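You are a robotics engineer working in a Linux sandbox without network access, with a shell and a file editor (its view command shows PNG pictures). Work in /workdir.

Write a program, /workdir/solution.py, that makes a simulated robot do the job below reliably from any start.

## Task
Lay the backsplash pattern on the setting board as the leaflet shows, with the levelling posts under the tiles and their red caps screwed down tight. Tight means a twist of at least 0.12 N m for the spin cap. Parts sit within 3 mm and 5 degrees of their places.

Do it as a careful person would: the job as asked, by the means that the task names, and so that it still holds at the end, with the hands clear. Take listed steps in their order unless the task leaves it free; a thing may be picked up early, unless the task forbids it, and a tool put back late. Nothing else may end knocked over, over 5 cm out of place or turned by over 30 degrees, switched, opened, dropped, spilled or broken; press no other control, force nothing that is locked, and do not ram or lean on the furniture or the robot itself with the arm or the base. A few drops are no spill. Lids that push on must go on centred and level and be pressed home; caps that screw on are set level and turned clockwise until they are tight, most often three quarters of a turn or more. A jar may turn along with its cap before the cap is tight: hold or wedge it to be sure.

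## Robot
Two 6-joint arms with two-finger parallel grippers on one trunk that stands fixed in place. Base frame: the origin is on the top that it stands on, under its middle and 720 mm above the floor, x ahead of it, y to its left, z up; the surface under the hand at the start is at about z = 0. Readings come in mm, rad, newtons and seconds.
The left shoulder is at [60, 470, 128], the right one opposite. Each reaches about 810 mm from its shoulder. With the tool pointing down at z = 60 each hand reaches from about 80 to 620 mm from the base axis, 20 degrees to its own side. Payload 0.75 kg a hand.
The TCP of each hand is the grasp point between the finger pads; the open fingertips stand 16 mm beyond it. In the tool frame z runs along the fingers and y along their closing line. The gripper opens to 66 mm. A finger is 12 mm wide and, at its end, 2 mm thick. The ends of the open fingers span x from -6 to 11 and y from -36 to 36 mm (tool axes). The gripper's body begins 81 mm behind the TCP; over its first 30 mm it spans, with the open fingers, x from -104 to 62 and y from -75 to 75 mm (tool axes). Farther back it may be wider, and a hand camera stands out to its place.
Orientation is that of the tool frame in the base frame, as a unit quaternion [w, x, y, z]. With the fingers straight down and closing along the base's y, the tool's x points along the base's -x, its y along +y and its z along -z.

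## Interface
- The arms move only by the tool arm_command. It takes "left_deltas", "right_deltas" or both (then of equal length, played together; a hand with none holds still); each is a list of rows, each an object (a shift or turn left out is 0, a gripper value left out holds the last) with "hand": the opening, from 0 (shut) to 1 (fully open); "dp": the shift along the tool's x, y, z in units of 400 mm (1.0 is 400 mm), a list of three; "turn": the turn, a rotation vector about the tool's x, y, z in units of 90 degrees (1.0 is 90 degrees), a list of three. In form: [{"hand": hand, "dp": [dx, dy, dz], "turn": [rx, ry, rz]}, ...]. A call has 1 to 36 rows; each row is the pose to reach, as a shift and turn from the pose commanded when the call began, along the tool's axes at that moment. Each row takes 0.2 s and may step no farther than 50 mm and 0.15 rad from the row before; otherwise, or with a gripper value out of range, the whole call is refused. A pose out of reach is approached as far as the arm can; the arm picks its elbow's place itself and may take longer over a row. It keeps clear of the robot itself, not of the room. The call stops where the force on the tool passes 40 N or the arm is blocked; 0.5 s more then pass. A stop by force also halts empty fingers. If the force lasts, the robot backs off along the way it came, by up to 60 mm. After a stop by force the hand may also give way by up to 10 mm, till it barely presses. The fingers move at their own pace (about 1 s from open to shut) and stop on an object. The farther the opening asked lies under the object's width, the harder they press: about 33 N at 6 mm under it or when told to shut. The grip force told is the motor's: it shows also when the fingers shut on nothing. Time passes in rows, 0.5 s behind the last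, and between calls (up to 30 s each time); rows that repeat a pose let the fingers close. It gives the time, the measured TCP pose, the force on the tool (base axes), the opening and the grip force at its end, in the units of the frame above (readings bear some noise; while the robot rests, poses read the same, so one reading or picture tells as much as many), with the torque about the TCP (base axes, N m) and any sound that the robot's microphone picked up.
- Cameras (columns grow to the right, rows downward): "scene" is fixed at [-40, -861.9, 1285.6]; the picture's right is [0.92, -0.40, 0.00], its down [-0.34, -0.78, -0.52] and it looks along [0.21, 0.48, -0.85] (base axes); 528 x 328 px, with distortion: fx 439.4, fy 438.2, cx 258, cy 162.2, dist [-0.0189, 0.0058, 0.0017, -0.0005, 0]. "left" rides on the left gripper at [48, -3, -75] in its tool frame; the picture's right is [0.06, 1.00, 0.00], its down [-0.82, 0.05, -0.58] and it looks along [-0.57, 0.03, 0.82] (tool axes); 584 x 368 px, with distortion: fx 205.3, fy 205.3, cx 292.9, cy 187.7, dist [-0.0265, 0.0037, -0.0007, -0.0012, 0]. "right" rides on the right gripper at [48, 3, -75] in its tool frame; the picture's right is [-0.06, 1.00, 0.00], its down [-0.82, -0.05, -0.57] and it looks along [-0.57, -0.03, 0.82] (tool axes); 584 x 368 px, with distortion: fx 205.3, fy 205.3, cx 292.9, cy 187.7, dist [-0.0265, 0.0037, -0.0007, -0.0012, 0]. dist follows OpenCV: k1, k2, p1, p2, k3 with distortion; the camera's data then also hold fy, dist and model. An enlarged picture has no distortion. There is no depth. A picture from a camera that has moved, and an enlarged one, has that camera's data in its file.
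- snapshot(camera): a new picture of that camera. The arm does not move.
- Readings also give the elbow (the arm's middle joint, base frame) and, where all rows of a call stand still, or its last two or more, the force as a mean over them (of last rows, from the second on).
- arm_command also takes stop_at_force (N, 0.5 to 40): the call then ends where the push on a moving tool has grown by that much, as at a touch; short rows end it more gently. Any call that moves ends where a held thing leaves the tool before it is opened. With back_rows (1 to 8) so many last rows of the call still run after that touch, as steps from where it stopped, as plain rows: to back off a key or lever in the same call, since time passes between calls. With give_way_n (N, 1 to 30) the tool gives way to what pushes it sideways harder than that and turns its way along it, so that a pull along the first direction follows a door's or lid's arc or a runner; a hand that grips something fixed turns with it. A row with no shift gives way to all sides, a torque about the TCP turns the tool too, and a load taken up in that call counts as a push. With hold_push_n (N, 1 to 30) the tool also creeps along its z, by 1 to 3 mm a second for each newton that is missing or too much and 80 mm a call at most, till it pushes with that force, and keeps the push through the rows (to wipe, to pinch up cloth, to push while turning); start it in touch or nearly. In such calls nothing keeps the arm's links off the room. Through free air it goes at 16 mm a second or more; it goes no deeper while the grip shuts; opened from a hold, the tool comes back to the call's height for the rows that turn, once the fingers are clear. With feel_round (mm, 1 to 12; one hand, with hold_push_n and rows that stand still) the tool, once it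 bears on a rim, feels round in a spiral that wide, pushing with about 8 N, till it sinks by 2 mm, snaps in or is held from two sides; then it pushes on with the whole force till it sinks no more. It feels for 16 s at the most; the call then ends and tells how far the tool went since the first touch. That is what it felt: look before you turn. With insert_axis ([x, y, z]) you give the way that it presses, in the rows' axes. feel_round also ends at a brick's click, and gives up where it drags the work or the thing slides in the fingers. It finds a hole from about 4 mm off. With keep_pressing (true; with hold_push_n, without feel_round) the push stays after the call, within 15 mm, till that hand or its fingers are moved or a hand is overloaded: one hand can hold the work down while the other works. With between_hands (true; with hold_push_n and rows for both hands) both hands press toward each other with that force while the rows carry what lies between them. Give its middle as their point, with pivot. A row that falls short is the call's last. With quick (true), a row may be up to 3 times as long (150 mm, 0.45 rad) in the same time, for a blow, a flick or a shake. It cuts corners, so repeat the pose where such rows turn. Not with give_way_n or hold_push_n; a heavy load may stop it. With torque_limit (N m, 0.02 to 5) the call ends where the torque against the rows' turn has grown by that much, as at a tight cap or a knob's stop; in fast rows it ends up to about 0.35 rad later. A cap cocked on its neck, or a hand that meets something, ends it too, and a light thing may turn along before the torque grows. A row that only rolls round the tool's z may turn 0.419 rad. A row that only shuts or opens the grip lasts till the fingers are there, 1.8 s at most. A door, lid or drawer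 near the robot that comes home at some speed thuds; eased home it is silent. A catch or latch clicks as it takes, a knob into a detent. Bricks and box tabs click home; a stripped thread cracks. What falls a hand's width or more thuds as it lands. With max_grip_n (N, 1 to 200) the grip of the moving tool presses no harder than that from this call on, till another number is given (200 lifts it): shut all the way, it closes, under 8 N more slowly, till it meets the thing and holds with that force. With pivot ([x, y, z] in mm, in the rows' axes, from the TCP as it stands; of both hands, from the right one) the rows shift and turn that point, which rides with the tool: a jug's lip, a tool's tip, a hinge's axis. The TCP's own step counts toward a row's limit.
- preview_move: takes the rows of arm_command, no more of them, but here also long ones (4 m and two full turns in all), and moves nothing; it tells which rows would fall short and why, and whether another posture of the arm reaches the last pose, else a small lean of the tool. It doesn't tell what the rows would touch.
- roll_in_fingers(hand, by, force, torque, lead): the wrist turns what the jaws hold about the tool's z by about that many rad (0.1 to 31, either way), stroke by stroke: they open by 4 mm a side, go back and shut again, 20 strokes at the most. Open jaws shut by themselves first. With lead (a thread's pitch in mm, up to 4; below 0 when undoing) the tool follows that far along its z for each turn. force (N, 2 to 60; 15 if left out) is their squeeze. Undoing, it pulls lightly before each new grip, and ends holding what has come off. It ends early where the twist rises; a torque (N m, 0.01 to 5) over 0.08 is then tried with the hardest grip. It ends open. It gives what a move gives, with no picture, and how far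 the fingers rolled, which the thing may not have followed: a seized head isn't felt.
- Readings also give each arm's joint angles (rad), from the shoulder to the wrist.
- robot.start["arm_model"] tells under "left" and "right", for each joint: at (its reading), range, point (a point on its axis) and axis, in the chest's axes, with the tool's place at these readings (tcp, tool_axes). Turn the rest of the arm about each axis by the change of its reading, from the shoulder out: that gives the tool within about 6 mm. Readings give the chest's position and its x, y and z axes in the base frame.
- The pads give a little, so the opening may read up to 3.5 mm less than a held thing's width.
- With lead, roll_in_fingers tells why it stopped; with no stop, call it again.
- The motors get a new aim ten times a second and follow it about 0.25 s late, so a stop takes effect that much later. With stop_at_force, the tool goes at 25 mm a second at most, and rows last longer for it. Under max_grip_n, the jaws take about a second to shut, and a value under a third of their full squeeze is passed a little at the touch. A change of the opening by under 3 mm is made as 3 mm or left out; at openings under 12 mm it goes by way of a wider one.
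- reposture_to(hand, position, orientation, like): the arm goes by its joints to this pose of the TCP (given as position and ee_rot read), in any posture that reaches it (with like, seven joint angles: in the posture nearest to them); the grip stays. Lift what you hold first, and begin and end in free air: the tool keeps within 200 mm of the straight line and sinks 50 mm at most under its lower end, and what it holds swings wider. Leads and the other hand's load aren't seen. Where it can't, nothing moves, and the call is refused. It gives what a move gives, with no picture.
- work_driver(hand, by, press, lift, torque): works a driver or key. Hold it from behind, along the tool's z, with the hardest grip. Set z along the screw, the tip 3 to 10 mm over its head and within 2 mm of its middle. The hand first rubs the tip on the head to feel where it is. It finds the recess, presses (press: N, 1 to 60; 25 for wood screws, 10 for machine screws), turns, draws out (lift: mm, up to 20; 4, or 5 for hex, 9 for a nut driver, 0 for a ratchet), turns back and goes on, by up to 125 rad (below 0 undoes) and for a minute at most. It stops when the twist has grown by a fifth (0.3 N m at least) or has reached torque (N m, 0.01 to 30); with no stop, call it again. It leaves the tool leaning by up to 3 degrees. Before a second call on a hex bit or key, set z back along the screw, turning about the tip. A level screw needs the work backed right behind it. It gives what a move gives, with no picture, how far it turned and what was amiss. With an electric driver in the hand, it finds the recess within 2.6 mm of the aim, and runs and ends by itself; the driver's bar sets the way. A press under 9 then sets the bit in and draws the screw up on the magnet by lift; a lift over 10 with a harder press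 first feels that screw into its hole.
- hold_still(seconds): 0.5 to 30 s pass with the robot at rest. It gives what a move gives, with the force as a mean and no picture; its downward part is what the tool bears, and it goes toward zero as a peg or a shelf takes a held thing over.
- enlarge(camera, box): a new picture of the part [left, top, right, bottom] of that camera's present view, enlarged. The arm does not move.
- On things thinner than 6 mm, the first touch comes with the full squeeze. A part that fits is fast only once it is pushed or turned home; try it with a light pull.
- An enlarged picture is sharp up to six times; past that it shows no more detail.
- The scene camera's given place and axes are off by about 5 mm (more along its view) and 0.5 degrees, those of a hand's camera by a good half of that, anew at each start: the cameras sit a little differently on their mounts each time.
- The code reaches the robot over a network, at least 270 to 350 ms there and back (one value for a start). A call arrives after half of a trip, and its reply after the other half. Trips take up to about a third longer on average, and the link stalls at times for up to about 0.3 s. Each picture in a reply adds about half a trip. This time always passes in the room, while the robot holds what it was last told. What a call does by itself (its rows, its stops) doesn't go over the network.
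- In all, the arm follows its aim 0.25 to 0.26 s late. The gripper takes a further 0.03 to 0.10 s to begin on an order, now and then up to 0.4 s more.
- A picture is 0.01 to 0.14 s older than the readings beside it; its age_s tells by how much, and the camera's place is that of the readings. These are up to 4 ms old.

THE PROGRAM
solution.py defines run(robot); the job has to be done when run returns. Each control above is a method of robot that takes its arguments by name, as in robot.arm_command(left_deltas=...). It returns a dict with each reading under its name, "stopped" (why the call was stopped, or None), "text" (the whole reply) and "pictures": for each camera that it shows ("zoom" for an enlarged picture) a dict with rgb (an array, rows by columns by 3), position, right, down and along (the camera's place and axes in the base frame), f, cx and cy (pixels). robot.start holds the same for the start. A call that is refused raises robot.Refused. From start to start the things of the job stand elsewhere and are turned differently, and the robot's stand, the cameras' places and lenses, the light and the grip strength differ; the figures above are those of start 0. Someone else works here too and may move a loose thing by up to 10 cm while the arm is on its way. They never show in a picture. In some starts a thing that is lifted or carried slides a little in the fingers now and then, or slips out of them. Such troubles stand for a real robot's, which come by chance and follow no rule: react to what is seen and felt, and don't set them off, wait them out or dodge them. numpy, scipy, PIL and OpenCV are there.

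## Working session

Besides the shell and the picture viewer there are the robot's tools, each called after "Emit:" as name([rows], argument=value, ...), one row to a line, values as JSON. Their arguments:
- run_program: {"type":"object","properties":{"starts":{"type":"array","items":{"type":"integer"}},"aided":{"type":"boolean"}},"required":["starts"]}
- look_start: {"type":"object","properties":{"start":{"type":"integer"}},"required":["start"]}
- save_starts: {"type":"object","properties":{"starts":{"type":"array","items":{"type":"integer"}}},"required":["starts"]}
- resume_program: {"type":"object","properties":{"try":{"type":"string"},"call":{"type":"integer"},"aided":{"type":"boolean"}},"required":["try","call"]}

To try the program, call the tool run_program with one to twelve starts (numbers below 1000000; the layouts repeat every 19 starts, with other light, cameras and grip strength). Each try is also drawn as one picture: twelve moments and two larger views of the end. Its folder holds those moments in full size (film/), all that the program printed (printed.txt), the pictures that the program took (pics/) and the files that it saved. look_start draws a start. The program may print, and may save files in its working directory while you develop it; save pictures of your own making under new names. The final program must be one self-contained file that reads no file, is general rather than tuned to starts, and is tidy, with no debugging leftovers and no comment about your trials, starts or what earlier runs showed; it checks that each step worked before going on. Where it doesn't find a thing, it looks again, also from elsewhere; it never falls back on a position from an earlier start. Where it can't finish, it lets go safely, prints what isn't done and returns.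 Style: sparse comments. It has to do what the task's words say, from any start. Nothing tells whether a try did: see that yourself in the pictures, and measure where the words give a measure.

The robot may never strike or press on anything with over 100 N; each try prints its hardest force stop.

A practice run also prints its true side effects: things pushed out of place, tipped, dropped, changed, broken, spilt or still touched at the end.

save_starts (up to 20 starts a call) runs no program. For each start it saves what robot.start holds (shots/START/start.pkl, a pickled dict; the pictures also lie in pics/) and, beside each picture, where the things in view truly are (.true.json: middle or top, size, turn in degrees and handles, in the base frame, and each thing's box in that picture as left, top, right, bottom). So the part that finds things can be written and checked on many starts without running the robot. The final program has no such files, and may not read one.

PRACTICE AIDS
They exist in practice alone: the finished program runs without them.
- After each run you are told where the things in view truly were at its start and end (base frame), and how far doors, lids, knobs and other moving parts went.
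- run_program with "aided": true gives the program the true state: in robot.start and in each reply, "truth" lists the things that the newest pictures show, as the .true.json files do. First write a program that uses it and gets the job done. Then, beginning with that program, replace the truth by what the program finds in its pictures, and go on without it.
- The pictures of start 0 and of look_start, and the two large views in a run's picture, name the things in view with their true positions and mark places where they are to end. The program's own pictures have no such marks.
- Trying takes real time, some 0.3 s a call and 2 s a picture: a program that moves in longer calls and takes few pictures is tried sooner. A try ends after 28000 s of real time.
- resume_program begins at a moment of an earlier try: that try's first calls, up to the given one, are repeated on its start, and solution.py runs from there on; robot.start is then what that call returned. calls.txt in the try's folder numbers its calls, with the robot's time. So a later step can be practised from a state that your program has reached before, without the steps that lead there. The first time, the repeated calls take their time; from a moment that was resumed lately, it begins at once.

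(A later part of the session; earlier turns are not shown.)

```bash
cd /workdir; cat src/80_job.py
```

```text
# ---------------------------------------------------------------- the job

# Place, height, yaw and lean of the right hand; mirrored for the left.
SURVEY = ((330, -110, 230, 1.57, 0.3), (350, -130, 230, 1.57, 0), (350, -250, 240, 1.57, 0), (350, -370, 240, 1.57, 0),
          (370, -490, 240, 1.57, 0), (380, -610, 240, 1.57, 0), (440, -420, 240, 0, 0.25), (400, -230, 240, 0, 0.25),
          (300, -330, 240, 0, 0), (190, -200, 240, 0, 0))
SURVEY_SHIFTS = ((0, 0, 0, 0, 0), (45, 40, -30, -0.5, 0), (-45, -40, -30, 0.5, 0))
REST = (260, -560, 240, 0.3)
TIGHT = 0.33


def close_up(arm, shape, T, margin=12.0):
    """An enlarged picture of the place where a part should be."""
    here = arm.foresee(arm.tool)
    uv = here.pixels(apply(T, box(*(shape.size[:2] + 2 * margin), 0, shape.size[2])))
    low, high = np.clip([uv.min(0) - 4, uv.max(0) + 4], 0, (here.width - 1, here.height - 1))
    return arm.look([*low, *high] if (high - low).min() > 20 else None)


def pads_square(held):
    """The pose in the tool's frame that a part takes once the pads have closed on it."""
    y = np.array([0.0, np.sign(held[1, 1]), 0.0])
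    z = held[:3, 2] * (1, 0, 1) / np.hypot(held[0, 2], held[2, 2])
    return pose(np.c_[np.cross(y, z), y, z], held[:3, 3] * (1, 0, 1))


def levelled(T, z=0.0):
    return flat(*T[:2, 3], z, yaw_of(T))


class Job:
    def __init__(self, robot):
        self.robot, self.arms = robot, [Arm(robot, name) for name in ('right', 'left')]
        self.board, self.loose, self.laid = None, [], []
        self.out, self.surveys = set(self.arms), 0

    # -- getting about

    def things(self, without=None):
        return fixtures(self.board) + [(part.shape, part.pose) for part in self.loose + self.laid if part is not without]

    def terrain(self, without=None, near=None):
        return Terrain(self.board, self.things(without) + [(SPACERS, self.board)], near)

    def go(self, arm, goal, **options):
        for least in (0, 130, 170):
            if all(arm.move(T, **options) for T in route(arm, goal, self.terrain(), least)):
                return
            say('  go stopped', extra(arm))
            if np.linalg.norm(arm.miss(goal)[:3]) < 40:
                break
        raise Blocked('the %s hand did not get where it should' % arm.name)

    def park(self, arm):
        if arm in self.out:
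            self.go(arm, mirrored(arm, *REST), hand=OPEN)
            self.out.discard(arm)

    def travel(self, arm, goal, **options):
        for other in self.arms:
            if other is not arm:
                self.park(other)
        self.out.add(arm)
        self.go(arm, goal, **options)

    def visit(self, arm, goal):
        """Brings the empty hand to a pose to look from, if it can."""
        try:
            if goal is not None:
                self.travel(arm, goal, hand=OPEN)
        except Blocked:
            return False
        return goal is not None

    def rise(self, arm, height=HOVER):
        here = arm.tool
        arm.move(raised(here, 10), 4)
        arm.move(within_reach(arm, raised(here, height), 0.25), 14)

    # -- finding things

    def get_bearings(self):
        """Calibrates both arms on the board and finds the parts."""
        self.board = max((seek_board(arm.wide) for arm in self.arms), key=lambda found: found[1])[0]
        boards, views = [], []
        for arm in self.arms:
            sightings = []
            for dx, dy, *rest in CALIBRATION:
                if self.visit(arm, within_reach(arm, mirrored(arm, self.board[0, 3] + dx, SIDE[arm.name] * self.board[1, 3] + dy, *rest))):
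                    sightings.append(Sighting(arm.look()))
            sightings = [sighting for sighting in sightings if sighting.good]
            if len(sightings) < 4:
                raise Trouble('the setting board was not found')
            boards.append(calibrate(arm, sightings))
            say('calibrated', arm.name, len(sightings), arm.offset * 57.3, boards[-1][:3, 3])
            self.board = levelled(boards[0], BED_HEIGHT)
            arm.base = self.board @ inv(boards[-1])
            views += self.views_from(arm, SURVEY)
        self.board = flat(*np.mean([T[:2, 3] for T in boards], axis=0), BED_HEIGHT, np.mean([yaw_of(T) for T in boards]))
        for arm, T in zip(self.arms, boards):
            arm.base = self.board @ inv(T)
        for view in views:
            view.locate()
        self.take_stock(views)

    def views_from(self, arm, stations):
        return [arm.look() for station in stations if self.visit(arm, within_reach(arm, mirrored(arm, *station)))]

    def survey(self, near=None):
        """Looks over the table anew, all of it or the part near a point; each full round looks from other places."""
        self.surveys += near is None
        views, stations = [], np.add(SURVEY, SURVEY_SHIFTS[self.surveys % 3 if near is None else 0])
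        for arm in sorted(self.arms, key=lambda arm: arm not in self.out):
            spots = [apply(mirrored(arm, *station), (-10, 0, station[2]))[:2] for station in stations]
            views += self.views_from(arm, [s for s, spot in zip(stations, spots) if near is None or np.linalg.norm(spot - near) < 240])
        self.take_stock(views, near)

    def take_stock(self, views, near=None):
        x, y = self.board[:2, 3]
        low, high = np.array([40, y - 640]), np.array([x + 420, y + 640])
        if near is not None:
            low, high = np.maximum(low, near - 230), np.minimum(high, near + 230)
        kept = [part for part in self.loose if part.astray or (near is not None and np.linalg.norm(part.at - near) >= 160)]
        fixed = fixtures(self.board) + [(part.shape, part.pose) for part in self.laid + kept if part.astray]
        found = [part for part in find_parts(views, Grid(low, high, 1.5), fixed) if near is None or np.linalg.norm(part.at - near) < 160]
        found = distinct(found + kept, 0.0)
        self.loose = [part for kind in KINDS for part in [part for part in found if part.kind == kind][:self.wanted(kind)]]
        say('stock', near, len(self.loose), [(p.kind[:2], *p.at.astype(int).tolist(), round(float(p.score), 2)) for p in self.loose])

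    def wanted(self, kind):
        return STOCK[kind] - sum(part.kind == kind for part in self.laid)

    def views_round(self, arm, shape, T, height, margin, count, views=()):
        """Close-ups of a place from as many sides, each well away from those before."""
        views, terrain, stations = list(views), self.terrain(), []
        top = max(T[2, 3] + height, terrain.under(T[:3, 3], 50) + 34)
        outline = apply(T, underside(shape) + UP * shape.size[2])
        for yaw in yaw_of(arm.tool) + np.radians(np.arange(0, 360, 20)):
            station = within_reach(arm, pointing_down((*T[:2, 3], top), yaw))
            if station is not None and terrain.room(apply(station, BODY), 16) > 16:
                view = arm.foresee(station)
                stations.append((view, sample(view.clear(), view.pixels(outline), True).mean(), arm.joints(station)[5]))

        def merit(station):
            view, shown, wrist = station
            apart = min([np.linalg.norm((view.eye - other.eye)[:2]) for other in views] + [90])
            return shown + apart / 90 - 0.06 * abs(wrist - arm.q[5])

        while stations and len(views) < count:
            best = stations.pop(int(np.argmax([merit(station) for station in stations])))
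            if self.visit(arm, best[0].tool):
                views.append(close_up(arm, shape, T, margin))
        return views

    def search(self, part, views, guess, radius, span, place):
        """Finds how a part has come to lie, within a radius and a span of degrees of the guess."""
        shape = part.shape
        step = 1.5 if radius < 20 else 2.5
        turns = steps(span, np.degrees(2.6 * step / np.hypot(*shape.size[:2]))) if shape.period else [0.0]
        poses = variants(levelled(guess), x=steps(radius, step), y=steps(radius, step), yaw=turns)
        poses = self.terrain(part, guess[:2, 3]).resting(shape, poses)
        if shape is CAP and np.linalg.norm(place[:2, 3] - guess[:2, 3]) < radius:
            poses = np.r_[poses, variants(flat(*place[:3, 3], yaw_of(guess)), x=steps(2, 2), y=steps(2, 2), z=np.arange(0, 14, 1.5))]
        limits = spread(1.0, 0.8, 1.2, 1.2 if shape.period else 0.1)
        T, share = locate(views, shape, poses, part.colour, limits) if views else (guess, 0.0)
        say('  search', radius, len(views), 'share %.2f' % share, untwist(inv(guess) @ T) * DEG, 'z %.1f' % T[2, 3])
        self.robot.note('search', part.kind, T, share, guess, radius, span, len(views), part.colour, job_state(self))
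        if share > 0.55:
            part.pose, part.score = T if T[2, 3] > 2.5 or tilt_of(T) > 0.05 else levelled(T), 2.0
        return share > 0.55

    def find_again(self, arm, part, guess, place):
        """Finds a part that has fallen or been pushed away, and counts it among the loose ones."""
        if part in self.loose:
            self.loose.remove(part)
        for height, radius, span in ((85, 55, 30), (135, 90, 90)):
            guess = levelled(guess, self.terrain().under(guess[:3, 3]))
            views = self.views_round(arm, part.shape, guess, height, radius, 3)
            if self.search(part, views, guess, radius, min(span, np.degrees(part.shape.period) / 2), place):
                self.loose.append(part)
                return
        self.survey()
        if sum(other.kind == part.kind for other in self.loose) < self.wanted(part.kind):
            raise Trouble('a %s was lost' % part.shape.name)

    def inspect(self, arm, part):
        """Measures a part that lies under the hand; tells whether it is there."""
        view = close_up(arm, part.shape, part.pose)
        blockers = [] if part.astray else [(shape, T) for shape, T in self.things(part) if shape is BOARD or shape is CAP]
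        slack = 0.8 if part.astray else 2.5
        T, share = fit_part([view], part.shape, part.pose, spread(slack, 0.3, 0.1, 1.6 * slack if part.shape.period else 0.1), blockers)
        say('  inspect', 'share %.2f' % share, untwist(inv(part.pose) @ T) * DEG)
        self.robot.note('inspect', part.kind, T, share)
        colour = face_colour(view, part.shape, T, view.clear())
        if share < (0.5 if part.astray else 0.6) or colour is None:
            return False
        part.pose, part.score, part.colour = T if part.astray else levelled(T), 2.0, colour
        return True

    def in_hand(self, arm):
        """Measures how the held part sits in the fingers, where it may have slid."""
        part = arm.load
        view = close_up(arm, part.shape, arm.tool @ part.held, 11)
        before, limits = view.tool @ part.held, np.r_[1.0, 0.3, 0.8, np.radians([0.3, 1.2, 0.3])]
        best, most = before, 0.55
        for pitches in ([0.0], steps(15, 3)):
            poses = variants(before, x=steps(11, 1.3), z=np.arange(-10, 3.1, 1.3), pitch=pitches)
            T, share = locate([view], part.shape, poses, part.colour, limits, likely=before, count=4)
            if share > most:
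                best, most = T, share + 0.05
            if share > 0.75:
                break
        say('  in hand', 'share %.2f' % share, untwist(inv(before) @ best) * DEG, arm.opening)
        self.robot.note('hand', part.kind, best, share, part.held)
        part.held = inv(view.tool) @ best

    # -- handling

    def plan(self, kind, place):
        """The part to fetch, its grasp, the grasp at the far end, and whether that end is its place."""
        shape, parts = KINDS[kind], [part for part in self.loose if part.kind == kind]
        gives = releases(shape, place, self.setting(place, parts), ways_to_hold(self.arms, shape, LEANS[:1 if shape is CAP else 7]))
        choices = []
        for part in [part for part in parts if part.astray] or parts:
            takes = grasps(shape, part.pose, self.terrain(part, part.at), ways_to_hold(self.arms, shape), failed=part.failed)
            choices.append((best_pair(takes, gives), part, takes))
        for (cost, take, give), part, takes in sorted(choices, key=lambda choice: choice[0][0]):
            relay = best_relay(shape, takes, gives, self.terrain(part)) if cost > 5 else (np.inf, None, None)
            if relay[0] + 4 < cost:
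                return part, relay[1], relay[2], False
            if take is not None:
                return part, take, give, True
        return None

    def setting(self, place, without=()):
        """What the fingers must keep off at a place; the joints between the tiles have room for them."""
        parts = [part for part in self.laid if part.shape in (POST, CAP)]
        parts += [part for part in self.loose if not (part.astray and part in without)]
        return Terrain(self.board, fixtures(self.board) + [(part.shape, part.pose) for part in parts], place[:2, 3])

    def pick(self, part, grasp, place):
        """Takes the part up, if it still lies as the grasp expects."""
        arm, shape, before = grasp.arm, part.shape, part.pose
        self.travel(arm, raised(grasp.pose @ grasp.tool, HOVER), hand=shape.width + grasp.play)
        if not self.inspect(arm, part):
            if part.astray:
                part.failed.append(grasp)
                self.find_again(arm, part, part.pose, place)
            else:
                self.survey(part.at)
            return False
        moved = apply(part.pose, underside(shape)) - apply(before, underside(shape))
        if np.linalg.norm(moved, axis=1).max() > 1.5 + 0.7 * abs(grasp.margin):
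            return False
        lying = part.pose @ inv(before) @ grasp.pose
        tool = lying @ grasp.tool
        above = lying @ flat(0, 0, (11 if shape is POST else shape.size[2]) + 5 - apply(grasp.tool, FINGERTIPS)[2]) @ grasp.tool
        there = arm.move(above, 12)
        arm.settle(above, max(grasp.slack / 4, 0.4), 2.0, 3 if grasp.slack > 3 else 6)
        if there and arm.move(tool, 4):
            arm.settle(tool, 2.0, 0.7, 3)
        miss = arm.miss(tool)
        if miss[2] > -2.5:
            arm.grip(0.0)
        say('  pick miss', miss[:3], 'opening', arm.opening)
        if miss[2] <= -2.5 or abs(arm.opening + 0.7 - shape.width) > min(3.5, shape.width / 2):
            arm.grip(shape.width + grasp.play)
            self.rise(arm)
            part.failed.append(grasp)
            return False
        self.loose.remove(part)
        arm.load, part.pose, part.held = part, lying, pads_square(inv(arm.tool) @ lying)
        self.rise(arm)
        self.in_hand(arm)
        return True

    def carry(self, arm, T):
        """Brings the held part over a pose and checks how it is held."""
        self.travel(arm, within_reach(arm, raised(T, HOVER) @ inv(arm.load.held), 0.25), speed=26)
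        self.in_hand(arm)

    def let_go(self, arm, play):
        part = arm.load
        part.pose = arm.tool @ part.held
        self.loose.append(part)
        arm.grip(part.shape.width + play)
        self.rise(arm)

    def set_down(self, arm, spot):
        """Puts the held part down on a free spot."""
        part = arm.load
        self.carry(arm, spot)
        arm.move(raised(spot, 16) @ inv(part.held), 12)
        self.in_hand(arm)
        tool = spot @ inv(part.held)
        arm.move(raised(tool, -1), 4)
        arm.settle(raised(tool, -0.5), 5.0, 1.0, 2)
        reached = flat(*-arm.miss(tool)[:2]) @ spot
        self.let_go(arm, 8)
        part.pose = reached

    def lay(self, arm, place):
        """Sets the held part into its place on the board and looks how it has come to lie."""
        part = arm.load
        self.carry(arm, place)
        if self.setting(place).room(apply(place @ inv(part.held), finger_points(arm.opening + 3)), 1) < -1.5:
            raise Blocked('the fingers have no room at the place')
        {POST: self.set_post, CAP: self.set_cap}.get(part.shape, self.set_tile)(arm, part, place)
        self.let_go(arm, 10 if part.shape in (POST, CAP) else 2)
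        self.check(arm, part, place)

    def check(self, arm, part, place):
        guess = flat(*place[:3, 3], yaw_of(part.pose) if part.shape is CAP else yaw_of(place))
        arm.grip(OPEN)
        views = self.views_round(arm, part.shape, guess, HOVER + 20, 14, 2, [close_up(arm, part.shape, guess, 14)])
        if not self.search(part, views, guess, 9, 8, place):
            self.find_again(arm, part, guess, place)
        say('  sits', part.sits_at(place))

    def set_tile(self, arm, part, place):
        shift, turn = dodge(inv(self.board) @ place, part.shape)

        def at(height, away):
            return flat(*self.board[:3, 0] * shift * away) @ place @ flat(0, 0, height, turn * away) @ inv(part.held)

        if shift or turn:
            arm.move(at(39, 2.5), 8)
            arm.settle(at(39, 2.5), 1.3, 3.0, 2)
        for _ in range(3):
            arm.move(at(17, 2.0), 8)
            self.in_hand(arm)
            arm.settle(at(17, 2.0), 1.2, 3.0, 3)
            arm.move(at(9, 1.0), 5)
            arm.settle(at(9, 1.0), 0.8, 2.0, 2)
            arm.move(at(5, 0.4), 3)
            arm.settle(at(5, 0.4), 0.6, 1.5, 4)
            m = arm.miss(at(5, 0.4))
            arm.move(at(-1.5, 0.3), 3)
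            say('  tile miss', m[:3], 'down', arm.miss(at(0, 0)) * DEG)
            if arm.miss(at(0, 0))[2] > -2.4:
                break

    def set_post(self, arm, part, place):
        for _ in range(3):
            arm.move(raised(place, 16) @ inv(part.held), 10)
            self.in_hand(arm)
            tool = place @ inv(part.held)
            for height, speed in ((8.5, 5), (5, 2)):
                arm.move(raised(tool, height), speed)
                arm.settle(raised(tool, height), 0.35, 1.2 if height > 6 else 2.5, 6)
                say('  post miss', height, arm.miss(raised(tool, height))[:3])
            arm.move(raised(tool, -1), 2)
            say('  post down', arm.miss(tool) * DEG)
            if arm.miss(tool)[2] > -2.0:
                break

    def set_cap(self, arm, part, place):
        for _ in range(3):
            arm.move(raised(place, 32) @ inv(part.held), 10)
            self.in_hand(arm)
            tool = place @ inv(part.held)
            arm.move(raised(tool, 25), 5)
            arm.settle(raised(tool, 25), 0.7, 2.0, 4)
            arm.move(tool, 4)
            say('  cap down', arm.miss(tool) * DEG)
            if arm.miss(tool)[2] > -13:
                return
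        raise Blocked('the cap does not go onto the stem')

    def stroke(self, arm):
        """Turns the held cap clockwise as far as the wrist allows; tells whether it has come tight."""
        while arm.wrist < 2.5:
            if not arm.roll(min(2.7 - arm.wrist, 5.2), 0.15, torque_limit=0.12):
                for _ in range(12):
                    if arm.wrist > 2.9:
                        break
                    arm.roll(0.05, 0.05)
                    say('    creep %.2f %.3f %.2f' % (arm.wrist, SIDE[arm.name] * arm.lag[5], arm.torque), extra(arm))
                    if arm.torque >= TIGHT and SIDE[arm.name] * arm.lag[5] >= 0.04:
                        return True
        return False

    def screw(self, arm, cap, place):
        """Screws a cap that is on its stem down tight, gripping it anew on its flats for each stroke."""
        def hold(heading):
            return pointing_down(place[:3, 3] + UP * 34, heading)

        starts = [hold(yaw_of(cap.pose) + eighth * np.pi / 4) for eighth in range(8)]
        starts = [(SIDE[arm.name] * q[5], T) for T in starts for q in [arm.joints(T)] if q is not None and abs(q[5]) < 2.75]
        T = min(starts, key=lambda start: start[0])[1]
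        self.travel(arm, within_reach(arm, raised(T, HOVER), 0.25), hand=42)
        for _ in range(9):
            arm.move(T, 8)
            arm.settle(T, 0.7, 1.5, 3)
            arm.grip(0.0)
            arm.move(raised(T, -4), 3)
            tight = self.stroke(arm)
            say('  stroke', tight, 'wrist %.2f' % arm.wrist, arm.miss(T)[:3], arm.opening)
            arm.grip(42)
            cap.pose = flat(*cap.pose[:3, 3], yaw_of(arm.tool))
            if tight:
                break
            arm.roll(-np.floor((arm.wrist + 2.75) / (np.pi / 4)) * np.pi / 4, 0.4)
            T = hold(yaw_of(arm.tool) + np.pi)
        arm.roll(-0.5 * arm.wrist, 0.4)
        self.rise(arm)
        return tight

    def tighten(self, cap, place):
        able = [arm for arm in self.arms if arm.joints(pointing_down(place[:3, 3] + UP * 50, 0), 0.35) is not None]
        arm = min(able, key=lambda arm: np.linalg.norm(shoulder(arm.name) - place[:3, 3]) - 40 * (arm in self.out))
        for _ in range(3):
            tight = self.screw(arm, cap, place)
            self.check(arm, cap, place)
            if tight and cap.sits_at(place) and cap.pose[2, 3] < place[2, 3] + 1.5:
                return
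        raise Trouble('a cap could not be screwed down tight')

    def fetch(self, kind, place):
        """Takes a part one leg of the way to its place."""
        plan = self.plan(kind, place)
        if plan is None:
            if self.surveys > 5:
                raise Trouble('no %s was found that a hand can take' % KINDS[kind].name)
            return self.survey()
        part, take, give, direct = plan
        say('%.0f' % max(arm.reply['time_s'] for arm in self.arms), kind, part.at.astype(int), take.arm.name, take.way[1:], 'play', take.play,
            take.slack, take.margin, 'cost %.1f' % take.cost, 'to', give.pose[:2, 3].astype(int), direct)
        try:
            if self.pick(part, take, place):
                (self.lay if direct else self.set_down)(take.arm, give.pose)
        except Blocked as trouble:
            say('  BLOCKED', trouble)
            part.failed.append(take)
            if take.arm.load:
                self.set_down(take.arm, part.pose)

    def after_slip(self, place):
        arm = next(arm for arm in self.arms if arm.load)
        part, arm.load = arm.load, None
        now, back = arm.tool @ part.held, (arm.tool_at(arm.before) - arm.tool) @ part.held[:, 3]
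        guess = flat(*back[:2] * min(0.5, 25 / (np.linalg.norm(back) + 1e-6))) @ now
        say('  SLIP', now[:3, 3], back[:3], extra(arm))
        self.rise(arm, 25)
        self.find_again(arm, part, guess, place)

    def put(self, kind, place):
        """Brings one part of a kind into its place."""
        for _ in range(16):
            for part in self.loose:
                if part.kind == kind and part.sits_at(place):
                    if part.shape is CAP:
                        self.tighten(part, place)
                    self.loose.remove(part)
                    self.laid.append(part)
                    return
            try:
                self.fetch(kind, place)
            except Slipped:
                self.after_slip(place)
        raise Trouble('a %s could not be brought into its place' % KINDS[kind].name)
```

```bash
cd /workdir; cat src/10_geom.py src/20_arm.py src/30_shapes.py
```

```text
import copy

import cv2
import numpy as np
from scipy import ndimage
from scipy.optimize import least_squares
from scipy.spatial import ConvexHull
from scipy.spatial.transform import Rotation

UP = np.array([0.0, 0.0, 1.0])


# ---------------------------------------------------------------- poses

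def rot(axis, angle):
    c, s = np.cos(angle), np.sin(angle)
    i, j = (axis + 1) % 3, (axis + 2) % 3
    R = np.eye(3)
    R[i, i] = R[j, j] = c
    R[j, i], R[i, j] = s, -s
    return R


def pose(R=None, p=(0, 0, 0)):
    T = np.eye(4)
    if R is not None:
        T[:3, :3] = R
    T[:3, 3] = p
    return T


def flat(x, y, z=0.0, yaw=0.0):
    return pose(rot(2, yaw), (x, y, z))


def inv(T):
    return pose(T[:3, :3].T, -T[:3, :3].T @ T[:3, 3])


def apply(T, X):
    return np.asarray(X, float) @ T[:3, :3].T + T[:3, 3]


def twist(v):
    return pose(Rotation.from_rotvec(v[3:]).as_matrix(), v[:3])


def untwist(T):
    return np.r_[T[:3, 3], Rotation.from_matrix(T[:3, :3]).as_rotvec()]


def raised(T, dz):
    return flat(0, 0, dz) @ T


def yaw_of(T):
    return np.arctan2(T[1, 0], T[0, 0])


def tilt_of(T):
    return np.arccos(np.clip(T[2, 2], -1, 1))


def wrap(angle, period=2 * np.pi):
    return (angle + period / 2) % period - period / 2


def pointing_down(p, yaw=0.0, lean=0.0):
    """Tool pose; the camera looks along yaw and a positive lean takes the wrist backwards."""
    return pose(rot(2, yaw) @ rot(1, -lean) @ np.diag([-1.0, 1.0, -1.0]), p)


# ---------------------------------------------------------------- arms

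SIDE = {'left': -1, 'right': 1}
UPPER_ARM, FOREARM, HAND = np.array([59.55, 0.0, 300.0]), 300.0, 199.8
OPEN = 66.0
FRICTION = np.array([2.8, 11.0, 5.5, 2.5, 3.0, 3.0]) * 1e-3
STICTION = np.array([4.5, 14.0, 8.0, 4.5, 4.5, 4.5]) * 1e-3
SAG = np.array([0.0, -8.0, 0.0, 0.0, 0.0, 0.0]) * 1e-3


def shoulder(name):
    return np.array([60.0, -470.0 * SIDE[name], 128.0])


def forward(name, q):
    s = SIDE[name]
    base = rot(2, s * q[0])
    fore = base @ rot(1, q[1] + q[2])
    R = fore @ rot(2, s * q[3]) @ rot(1, q[4]) @ rot(2, s * q[5])
    return pose(R, shoulder(name) + base @ rot(1, q[1]) @ UPPER_ARM + fore[:, 2] * FOREARM + R[:, 2] * HAND)


def inverse(name, T, bend=0.2):
    """Joint angles for a tool pose, or None; bend is the least bend of the elbow."""
    s = SIDE[name]
    w = T[:3, 3] - T[:3, 2] * HAND - shoulder(name)
    upper, crank = np.linalg.norm(UPPER_ARM), np.arctan2(UPPER_ARM[0], UPPER_ARM[2])
    c = (w @ w - upper ** 2 - FOREARM ** 2) / (2 * upper * FOREARM)
    if not -0.9 < c < np.cos(bend):
        return None
    e = np.arccos(c)
    turn = np.arctan2(w[1], w[0])
    lift = np.arctan2(np.hypot(w[0], w[1]), w[2]) - np.arctan2(FOREARM * np.sin(e), upper + FOREARM * np.cos(e))
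    M = (rot(2, turn) @ rot(1, lift + e)).T @ T[:3, :3]
    return np.array([s * turn, lift - crank, e + crank, s * np.arctan2(M[1, 2], M[0, 2]),
                     np.arccos(np.clip(M[2, 2], -1, 1)), s * np.arctan2(M[2, 1], -M[2, 0])])


class Trouble(Exception):
    """The job cannot go on."""


class Blocked(Trouble):
    """A move cannot be made as planned."""


class Slipped(Trouble):
    """The held part has left the fingers."""


class Arm:
    """One arm. Poses are true ones: the readings with the calibrated base and joint offsets applied."""

    def __init__(self, robot, name):
        self.robot, self.name = robot, name
        self.base, self.offset = np.eye(4), np.zeros(6)
        self.lag, self.load = np.zeros(6), None
        self.read(robot.start)
        self.before = self.q
        self.told_mount = inv(forward(name, self.q)) @ camera_pose(robot.start['pictures'][name])
        self.mount = self.told_mount.copy()
        self.wide = View(robot.start['pictures'][name], self)

    def read(self, reply):
        """Takes in a reply; the tool's position is told more finely than the joint angles and refines them."""
        q = np.delete(reply[self.name + '_joint angles'], 2)
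        here = forward(self.name, q)[:3, 3]
        J = np.stack([(forward(self.name, q + d)[:3, 3] - here) / 1e-4 for d in np.eye(6) * 1e-4], 1)
        self.q = q + J.T @ np.linalg.solve(J @ J.T + 100 ** 2 * np.eye(3), reply[self.name + '_position'] - here)
        self.opening = reply[self.name + '_opening']
        self.torque = abs(reply[self.name + '_wrist_torque'][2])
        self.reply = reply

    def tool_at(self, q):
        return self.base @ forward(self.name, q + self.offset)

    @property
    def tool(self):
        return self.tool_at(self.q)

    def joints(self, T, bend=0.3):
        q = inverse(self.name, inv(self.base) @ T, bend)
        if q is None:
            return None
        q = q - self.offset
        within = abs(q[0]) < 2.6 and -1.5 < q[1] < 1.17 and abs(q[3]) < 1.6 and 0.35 < q[4] < 2.14 and abs(q[5]) < 2.98
        return q if within else None

    def command(self, aims, hand=None, **options):
        """Plays aims (joint angles of the motors) as rows from the present aim."""
        origin = inv(forward(self.name, self.q + self.lag + SAG))
        rows = []
        for q in aims:
            step = untwist(origin @ forward(self.name, q + SAG))
            rows.append({'dp': (step[:3] / 400).tolist(), 'turn': (step[3:] / (np.pi / 2)).tolist()})
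            if hand is not None:
                rows[-1]['hand'] = float(np.clip(hand / OPEN, 0, 1))
        self.before = self.q
        try:
            self.read(self.robot.arm_command(**{self.name + '_deltas': rows}, **options))
        except self.robot.Refused as refusal:
            raise Blocked(str(refusal))
        stopped, short = self.reply['stopped'], 'out of reach' in self.reply['text']
        self.lag = -SAG if stopped else np.zeros(6) if short else aims[-1] - self.q
        if self.load and ('left the tool' in (stopped or '') or self.opening < max(self.load.shape.width - 6, 1.2)):
            raise Slipped('a %s slipped from the %s hand' % (self.load.shape.name, self.name))
        return not (stopped or short)

    def follow(self, path, free=True, **options):
        """Follows joint angles, leading each joint by its friction in the way that it has to go."""
        before, lead, aims = self.q, self.lag, []
        for i, q in enumerate(path):
            ahead = path[min(i + 2, len(path) - 1)] - before
            lead = np.where(np.abs(ahead) > 1.1e-3, np.sign(ahead) * FRICTION, np.clip(lead, -FRICTION, FRICTION))
            aims.append(q + lead)
            before = q
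        start = self.q
        done = self.command(aims, **options)
        if done and free:
            moved = (self.q - start) * np.sign(lead) > 2.5e-3
            self.lag = np.where(moved | (np.abs(self.q - start) > 0.03), lead, np.clip(self.lag, -FRICTION, FRICTION))
        return done

    def path(self, start, goal, speed):
        """Eased joint path that swings round the shoulder with the tool's radius and height blended evenly."""
        centre = shoulder(self.name)
        ends = [forward(self.name, q + self.offset)[:3, 3] - centre for q in (start, goal)]
        ends = np.array([(np.hypot(p[0], p[1]), np.arctan2(p[1], p[0]), p[2]) for p in ends])

        def at(t):
            q = start + (goal - start) * t
            r, a, z = ends[0] + (ends[1] - ends[0]) * t
            T = pose(forward(self.name, q + self.offset)[:3, :3], centre + (r * np.cos(a), r * np.sin(a), z))
            exact = inverse(self.name, T, 0.15)
            return q if exact is None else q + wrap(exact - self.offset - q)

        marks = [forward(self.name, at(t)) for t in np.linspace(0, 1, 9)]
        steps = np.array([untwist(inv(a) @ b) for a, b in zip(marks, marks[1:])])
        size = 8 * max(np.linalg.norm(steps[:, :3], axis=1).max() / speed, np.linalg.norm(steps[:, 3:], axis=1).max() / 0.115)
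        pace = np.r_[0.5, np.ones(max(int(np.ceil(size)) - 1, 0)), 0.5, 0.2, 0.05]
        return [at(t) for t in np.cumsum(pace) / pace.sum()]

    def move(self, T, speed=34.0, **options):
        goal = self.joints(T, 0.2)
        if goal is None:
            raise Blocked('a pose is out of reach')
        path = self.path(self.q, goal, speed)
        while path:
            count = len(path) if len(path) <= 26 else min(26, len(path) - 5)
            if not self.follow(path[:count], **options):
                return False
            path = path[count:]
        return True

    def miss(self, T):
        tool = self.tool
        return np.r_[T[:3, 3] - tool[:3, 3], Rotation.from_matrix(T[:3, :3] @ tool[:3, :3].T).as_rotvec()]

    def nudge(self, change):
        """Moves some joints by a little and eases the pull on the others, so that they stay stuck."""
        way, change = np.sign(change), np.clip(change, -0.02, 0.02)
        stuck = np.where(way * self.lag > FRICTION, np.minimum(np.abs(self.lag) + 1.5e-3, 0.035), 0)
        lead = np.where(way == 0, 0.5 * self.lag, way * np.max([np.abs(change) + FRICTION, STICTION, stuck], axis=0))
        start = self.q
        done = self.command([self.q + lead] * 2)
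        self.lag = np.where((self.q - start) * way > 1.4e-3, way * FRICTION, self.lag)
        return done

    def settle(self, T, across=0.5, height=0.8, tries=8):
        """Closes in on T: with the large joints as far as friction lets them, the rest with the wrist."""
        for turn in range(tries + 1):
            error = self.miss(T)
            J = np.stack([self.miss(self.tool_at(self.q + d)) / 1e-4 for d in np.eye(6) * 1e-4], 1)
            change = np.linalg.solve(J, error)
            if np.hypot(*error[:2]) < across and abs(error[2]) < height and np.abs(error[3:]).max() < 0.015:
                return True
            coarse = np.where(np.abs(change) > 3e-3, change, 0) * (1, 1, 1, 0, 0, 0)
            if abs(error[2] - J[2] @ coarse) > 0.8 * height:
                coarse[2] += (error[2] - J[2] @ coarse) / J[2, 2]
            rest = error - J @ coarse
            fine = np.linalg.solve(J[[0, 1, 5], 3:], rest[[0, 1, 5]])
            fine = np.where(np.abs(fine) > (3e-3 * across, 3e-3 * across, 5e-3), fine, 0)
            if turn == tries or not self.nudge(np.r_[coarse[:3], fine]):
                break
        return False

    def roll(self, by, step, **options):
        """Turns the wrist alone, clockwise as seen from above."""
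        shares = np.linspace(0, 1, max(int(np.ceil(abs(by) / step)), 1) + 1)[1:]
        return self.command([self.q + self.lag + np.eye(6)[5] * SIDE[self.name] * by * share for share in shares], **options)

    @property
    def wrist(self):
        return SIDE[self.name] * self.q[5]

    def grip(self, width):
        self.load = None
        self.command([self.q + self.lag], hand=width)

    def foresee(self, T):
        """A view without a picture of its own, for the geometry of the camera at a tool pose."""
        view = copy.copy(self.wide)
        view.opening = OPEN
        view.locate(T)
        return view

    def look(self, box=None):
        if box is None:
            return View(self.robot.snapshot(camera=self.name)['pictures'][self.name], self)
        return View(self.robot.enlarge(camera=self.name, box=[int(round(b)) for b in box])['pictures']['zoom'], self)


def camera_pose(picture):
    u, _, vt = np.linalg.svd(np.c_[picture['right'], picture['down'], picture['along']])
    return pose(u @ vt, picture['position'])

# ---------------------------------------------------------------- shapes

class Solid:
    """A convex body with points strung along its edges."""

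    def __init__(self, corners, gap=2.5, crease=0.55):
        self.corners = np.array(corners, float)
        hull = ConvexHull(self.corners)
        self.planes = np.unique(hull.equations.round(5), axis=0)
        points, ways, faces, lengths = [], [], [], []
        for i, simplex in enumerate(hull.simplices):
            for k, j in enumerate(hull.neighbors[i]):
                if j < i or hull.equations[i, :3] @ hull.equations[j, :3] > 0.9999:
                    continue
                a, b = self.corners[np.delete(simplex, k)]
                length = np.linalg.norm(b - a)
                count = max(1, int(round(length / gap)))
                for t in (np.arange(count) + 0.5) / count:
                    points.append(a + (b - a) * t)
                    ways.append((b - a) / length)
                    faces.append(hull.equations[[i, j], :3])
                    lengths.append(length / count)
        self.points, self.ways, self.faces = np.array(points), np.array(ways), np.array(faces)
        self.sharp = (self.faces[:, 0] * self.faces[:, 1]).sum(1) < np.cos(crease)

    def hides(self, eye, X, grow=0.0):
        """Whether the body lies between the eye and the points (all in its own frame)."""
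        start = self.planes[:, :3] @ eye + self.planes[:, 3] - grow
        rate = (X - eye) @ self.planes[:, :3].T
        t = -start / np.where(np.abs(rate) < 1e-9, 1e-9, rate)
        enter = np.where(rate < 0, t, 0).max(1)
        leave = np.where(rate >= 0, t, 1).min(1)
        return enter < np.minimum(leave, 1)


def box(x, y, z0, z1):
    return [(a * x / 2, b * y / 2, z) for a in (-1, 1) for b in (-1, 1) for z in (z0, z1)]


def turned(profile, sides=32):
    angles = np.arange(sides) * 2 * np.pi / sides
    return [(r * np.cos(a), r * np.sin(a), z) for r, z in profile for a in angles]


class Shape:
    """A part as convex solids. Its frame has z up from the middle of its foot; the fingers close along y."""

    def __init__(self, name, solids, size=(1, 1, 1), period=0.0, width=None):
        self.name, self.solids, self.size, self.period = name, solids, np.array(size, float), period
        self.width = width or self.size[1]

    def edges(self, eye):
        """Points, directions and outline flags of the edges seen from the eye."""
        found = []
        for solid in self.solids:
            front = np.einsum('nkc,nc->nk', solid.faces, eye - solid.points) > 0
            outline = front[:, 0] != front[:, 1]
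            seen = outline | (front.all(1) & solid.sharp)
            for other in self.solids:
                if other is not solid:
                    seen &= ~other.hides(eye, solid.points, -0.15)
                    outline &= ~other.hides(eye, eye + (solid.points - eye) * 3)
            found.append((solid.points[seen], solid.ways[seen], outline[seen]))
        return [np.concatenate(column) for column in zip(*found)]

    def hides(self, eye, X, grow=0.0):
        return np.any([solid.hides(eye, X, grow) for solid in self.solids], axis=0)


def trim_corners():
    arc = [(9 * np.cos(a), 11 + 9 * np.sin(a)) for a in np.linspace(0, np.pi, 15)]
    return [(x, y, z) for x in (-63.75, 63.75) for y, z in arc + [(-9, 0), (9, 0)]]


def glaze(x, y):
    return Solid(box(x, y, 4, 11) + box(x - 2, y - 2, 12, 12)[::2], 2.0, 1.0)


LONG = Shape('long tile', [glaze(101, 48)], (101, 48, 12), np.pi)
SQUARE = Shape('square tile', [glaze(48, 48)], (48, 48, 12), np.pi / 2)
TRIM = Shape('pencil trim', [Solid(trim_corners(), 2.0)], (127.5, 18, 20), np.pi)
POST = Shape('levelling post', [Solid(box(24, 30, 0, 2.1), 1.2), Solid(box(16.3, 3.7, 2.1, 10.7) + box(8, 2.1, 13.7, 13.7)[::2], 1.2),
                                Solid(turned([(2, 13.7), (2, 35.3), (1.3, 36.2)], 24), 1.5, 1.0)], (24, 30, 36.2), np.pi, 3.7)
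CAP = Shape('spin cap', [Solid(turned([(19, 0), (19, 2.7), (13.5, 10.9)], 64), 2.5, 1.2),
                         Solid(turned([(13.2, 10.9), (13.2, 30)], 40), 2.0), Solid(turned([(2.45, 30), (2.45, 30.1)], 16))], (38, 38, 30), 0.0, 26.4)


# Sections of a finger in the tool's frame: z, least and greatest x, thickness.
FINGER = np.array([(16, -3.2, 8.5, 2), (-20, -16, 18.5, 13), (-45, -26, 26, 21), (-62, -22, 24, 23)], float)


def finger(side, opening, grow=0.0):
    """Corners of a finger's hull in the tool's frame."""
    return np.array([(x, side * (opening / 2 + y), z + grow) for z, x0, x1, thick in FINGER
                     for x in (x0 - grow, x1 + grow) for y in (-grow, thick + grow)])
```

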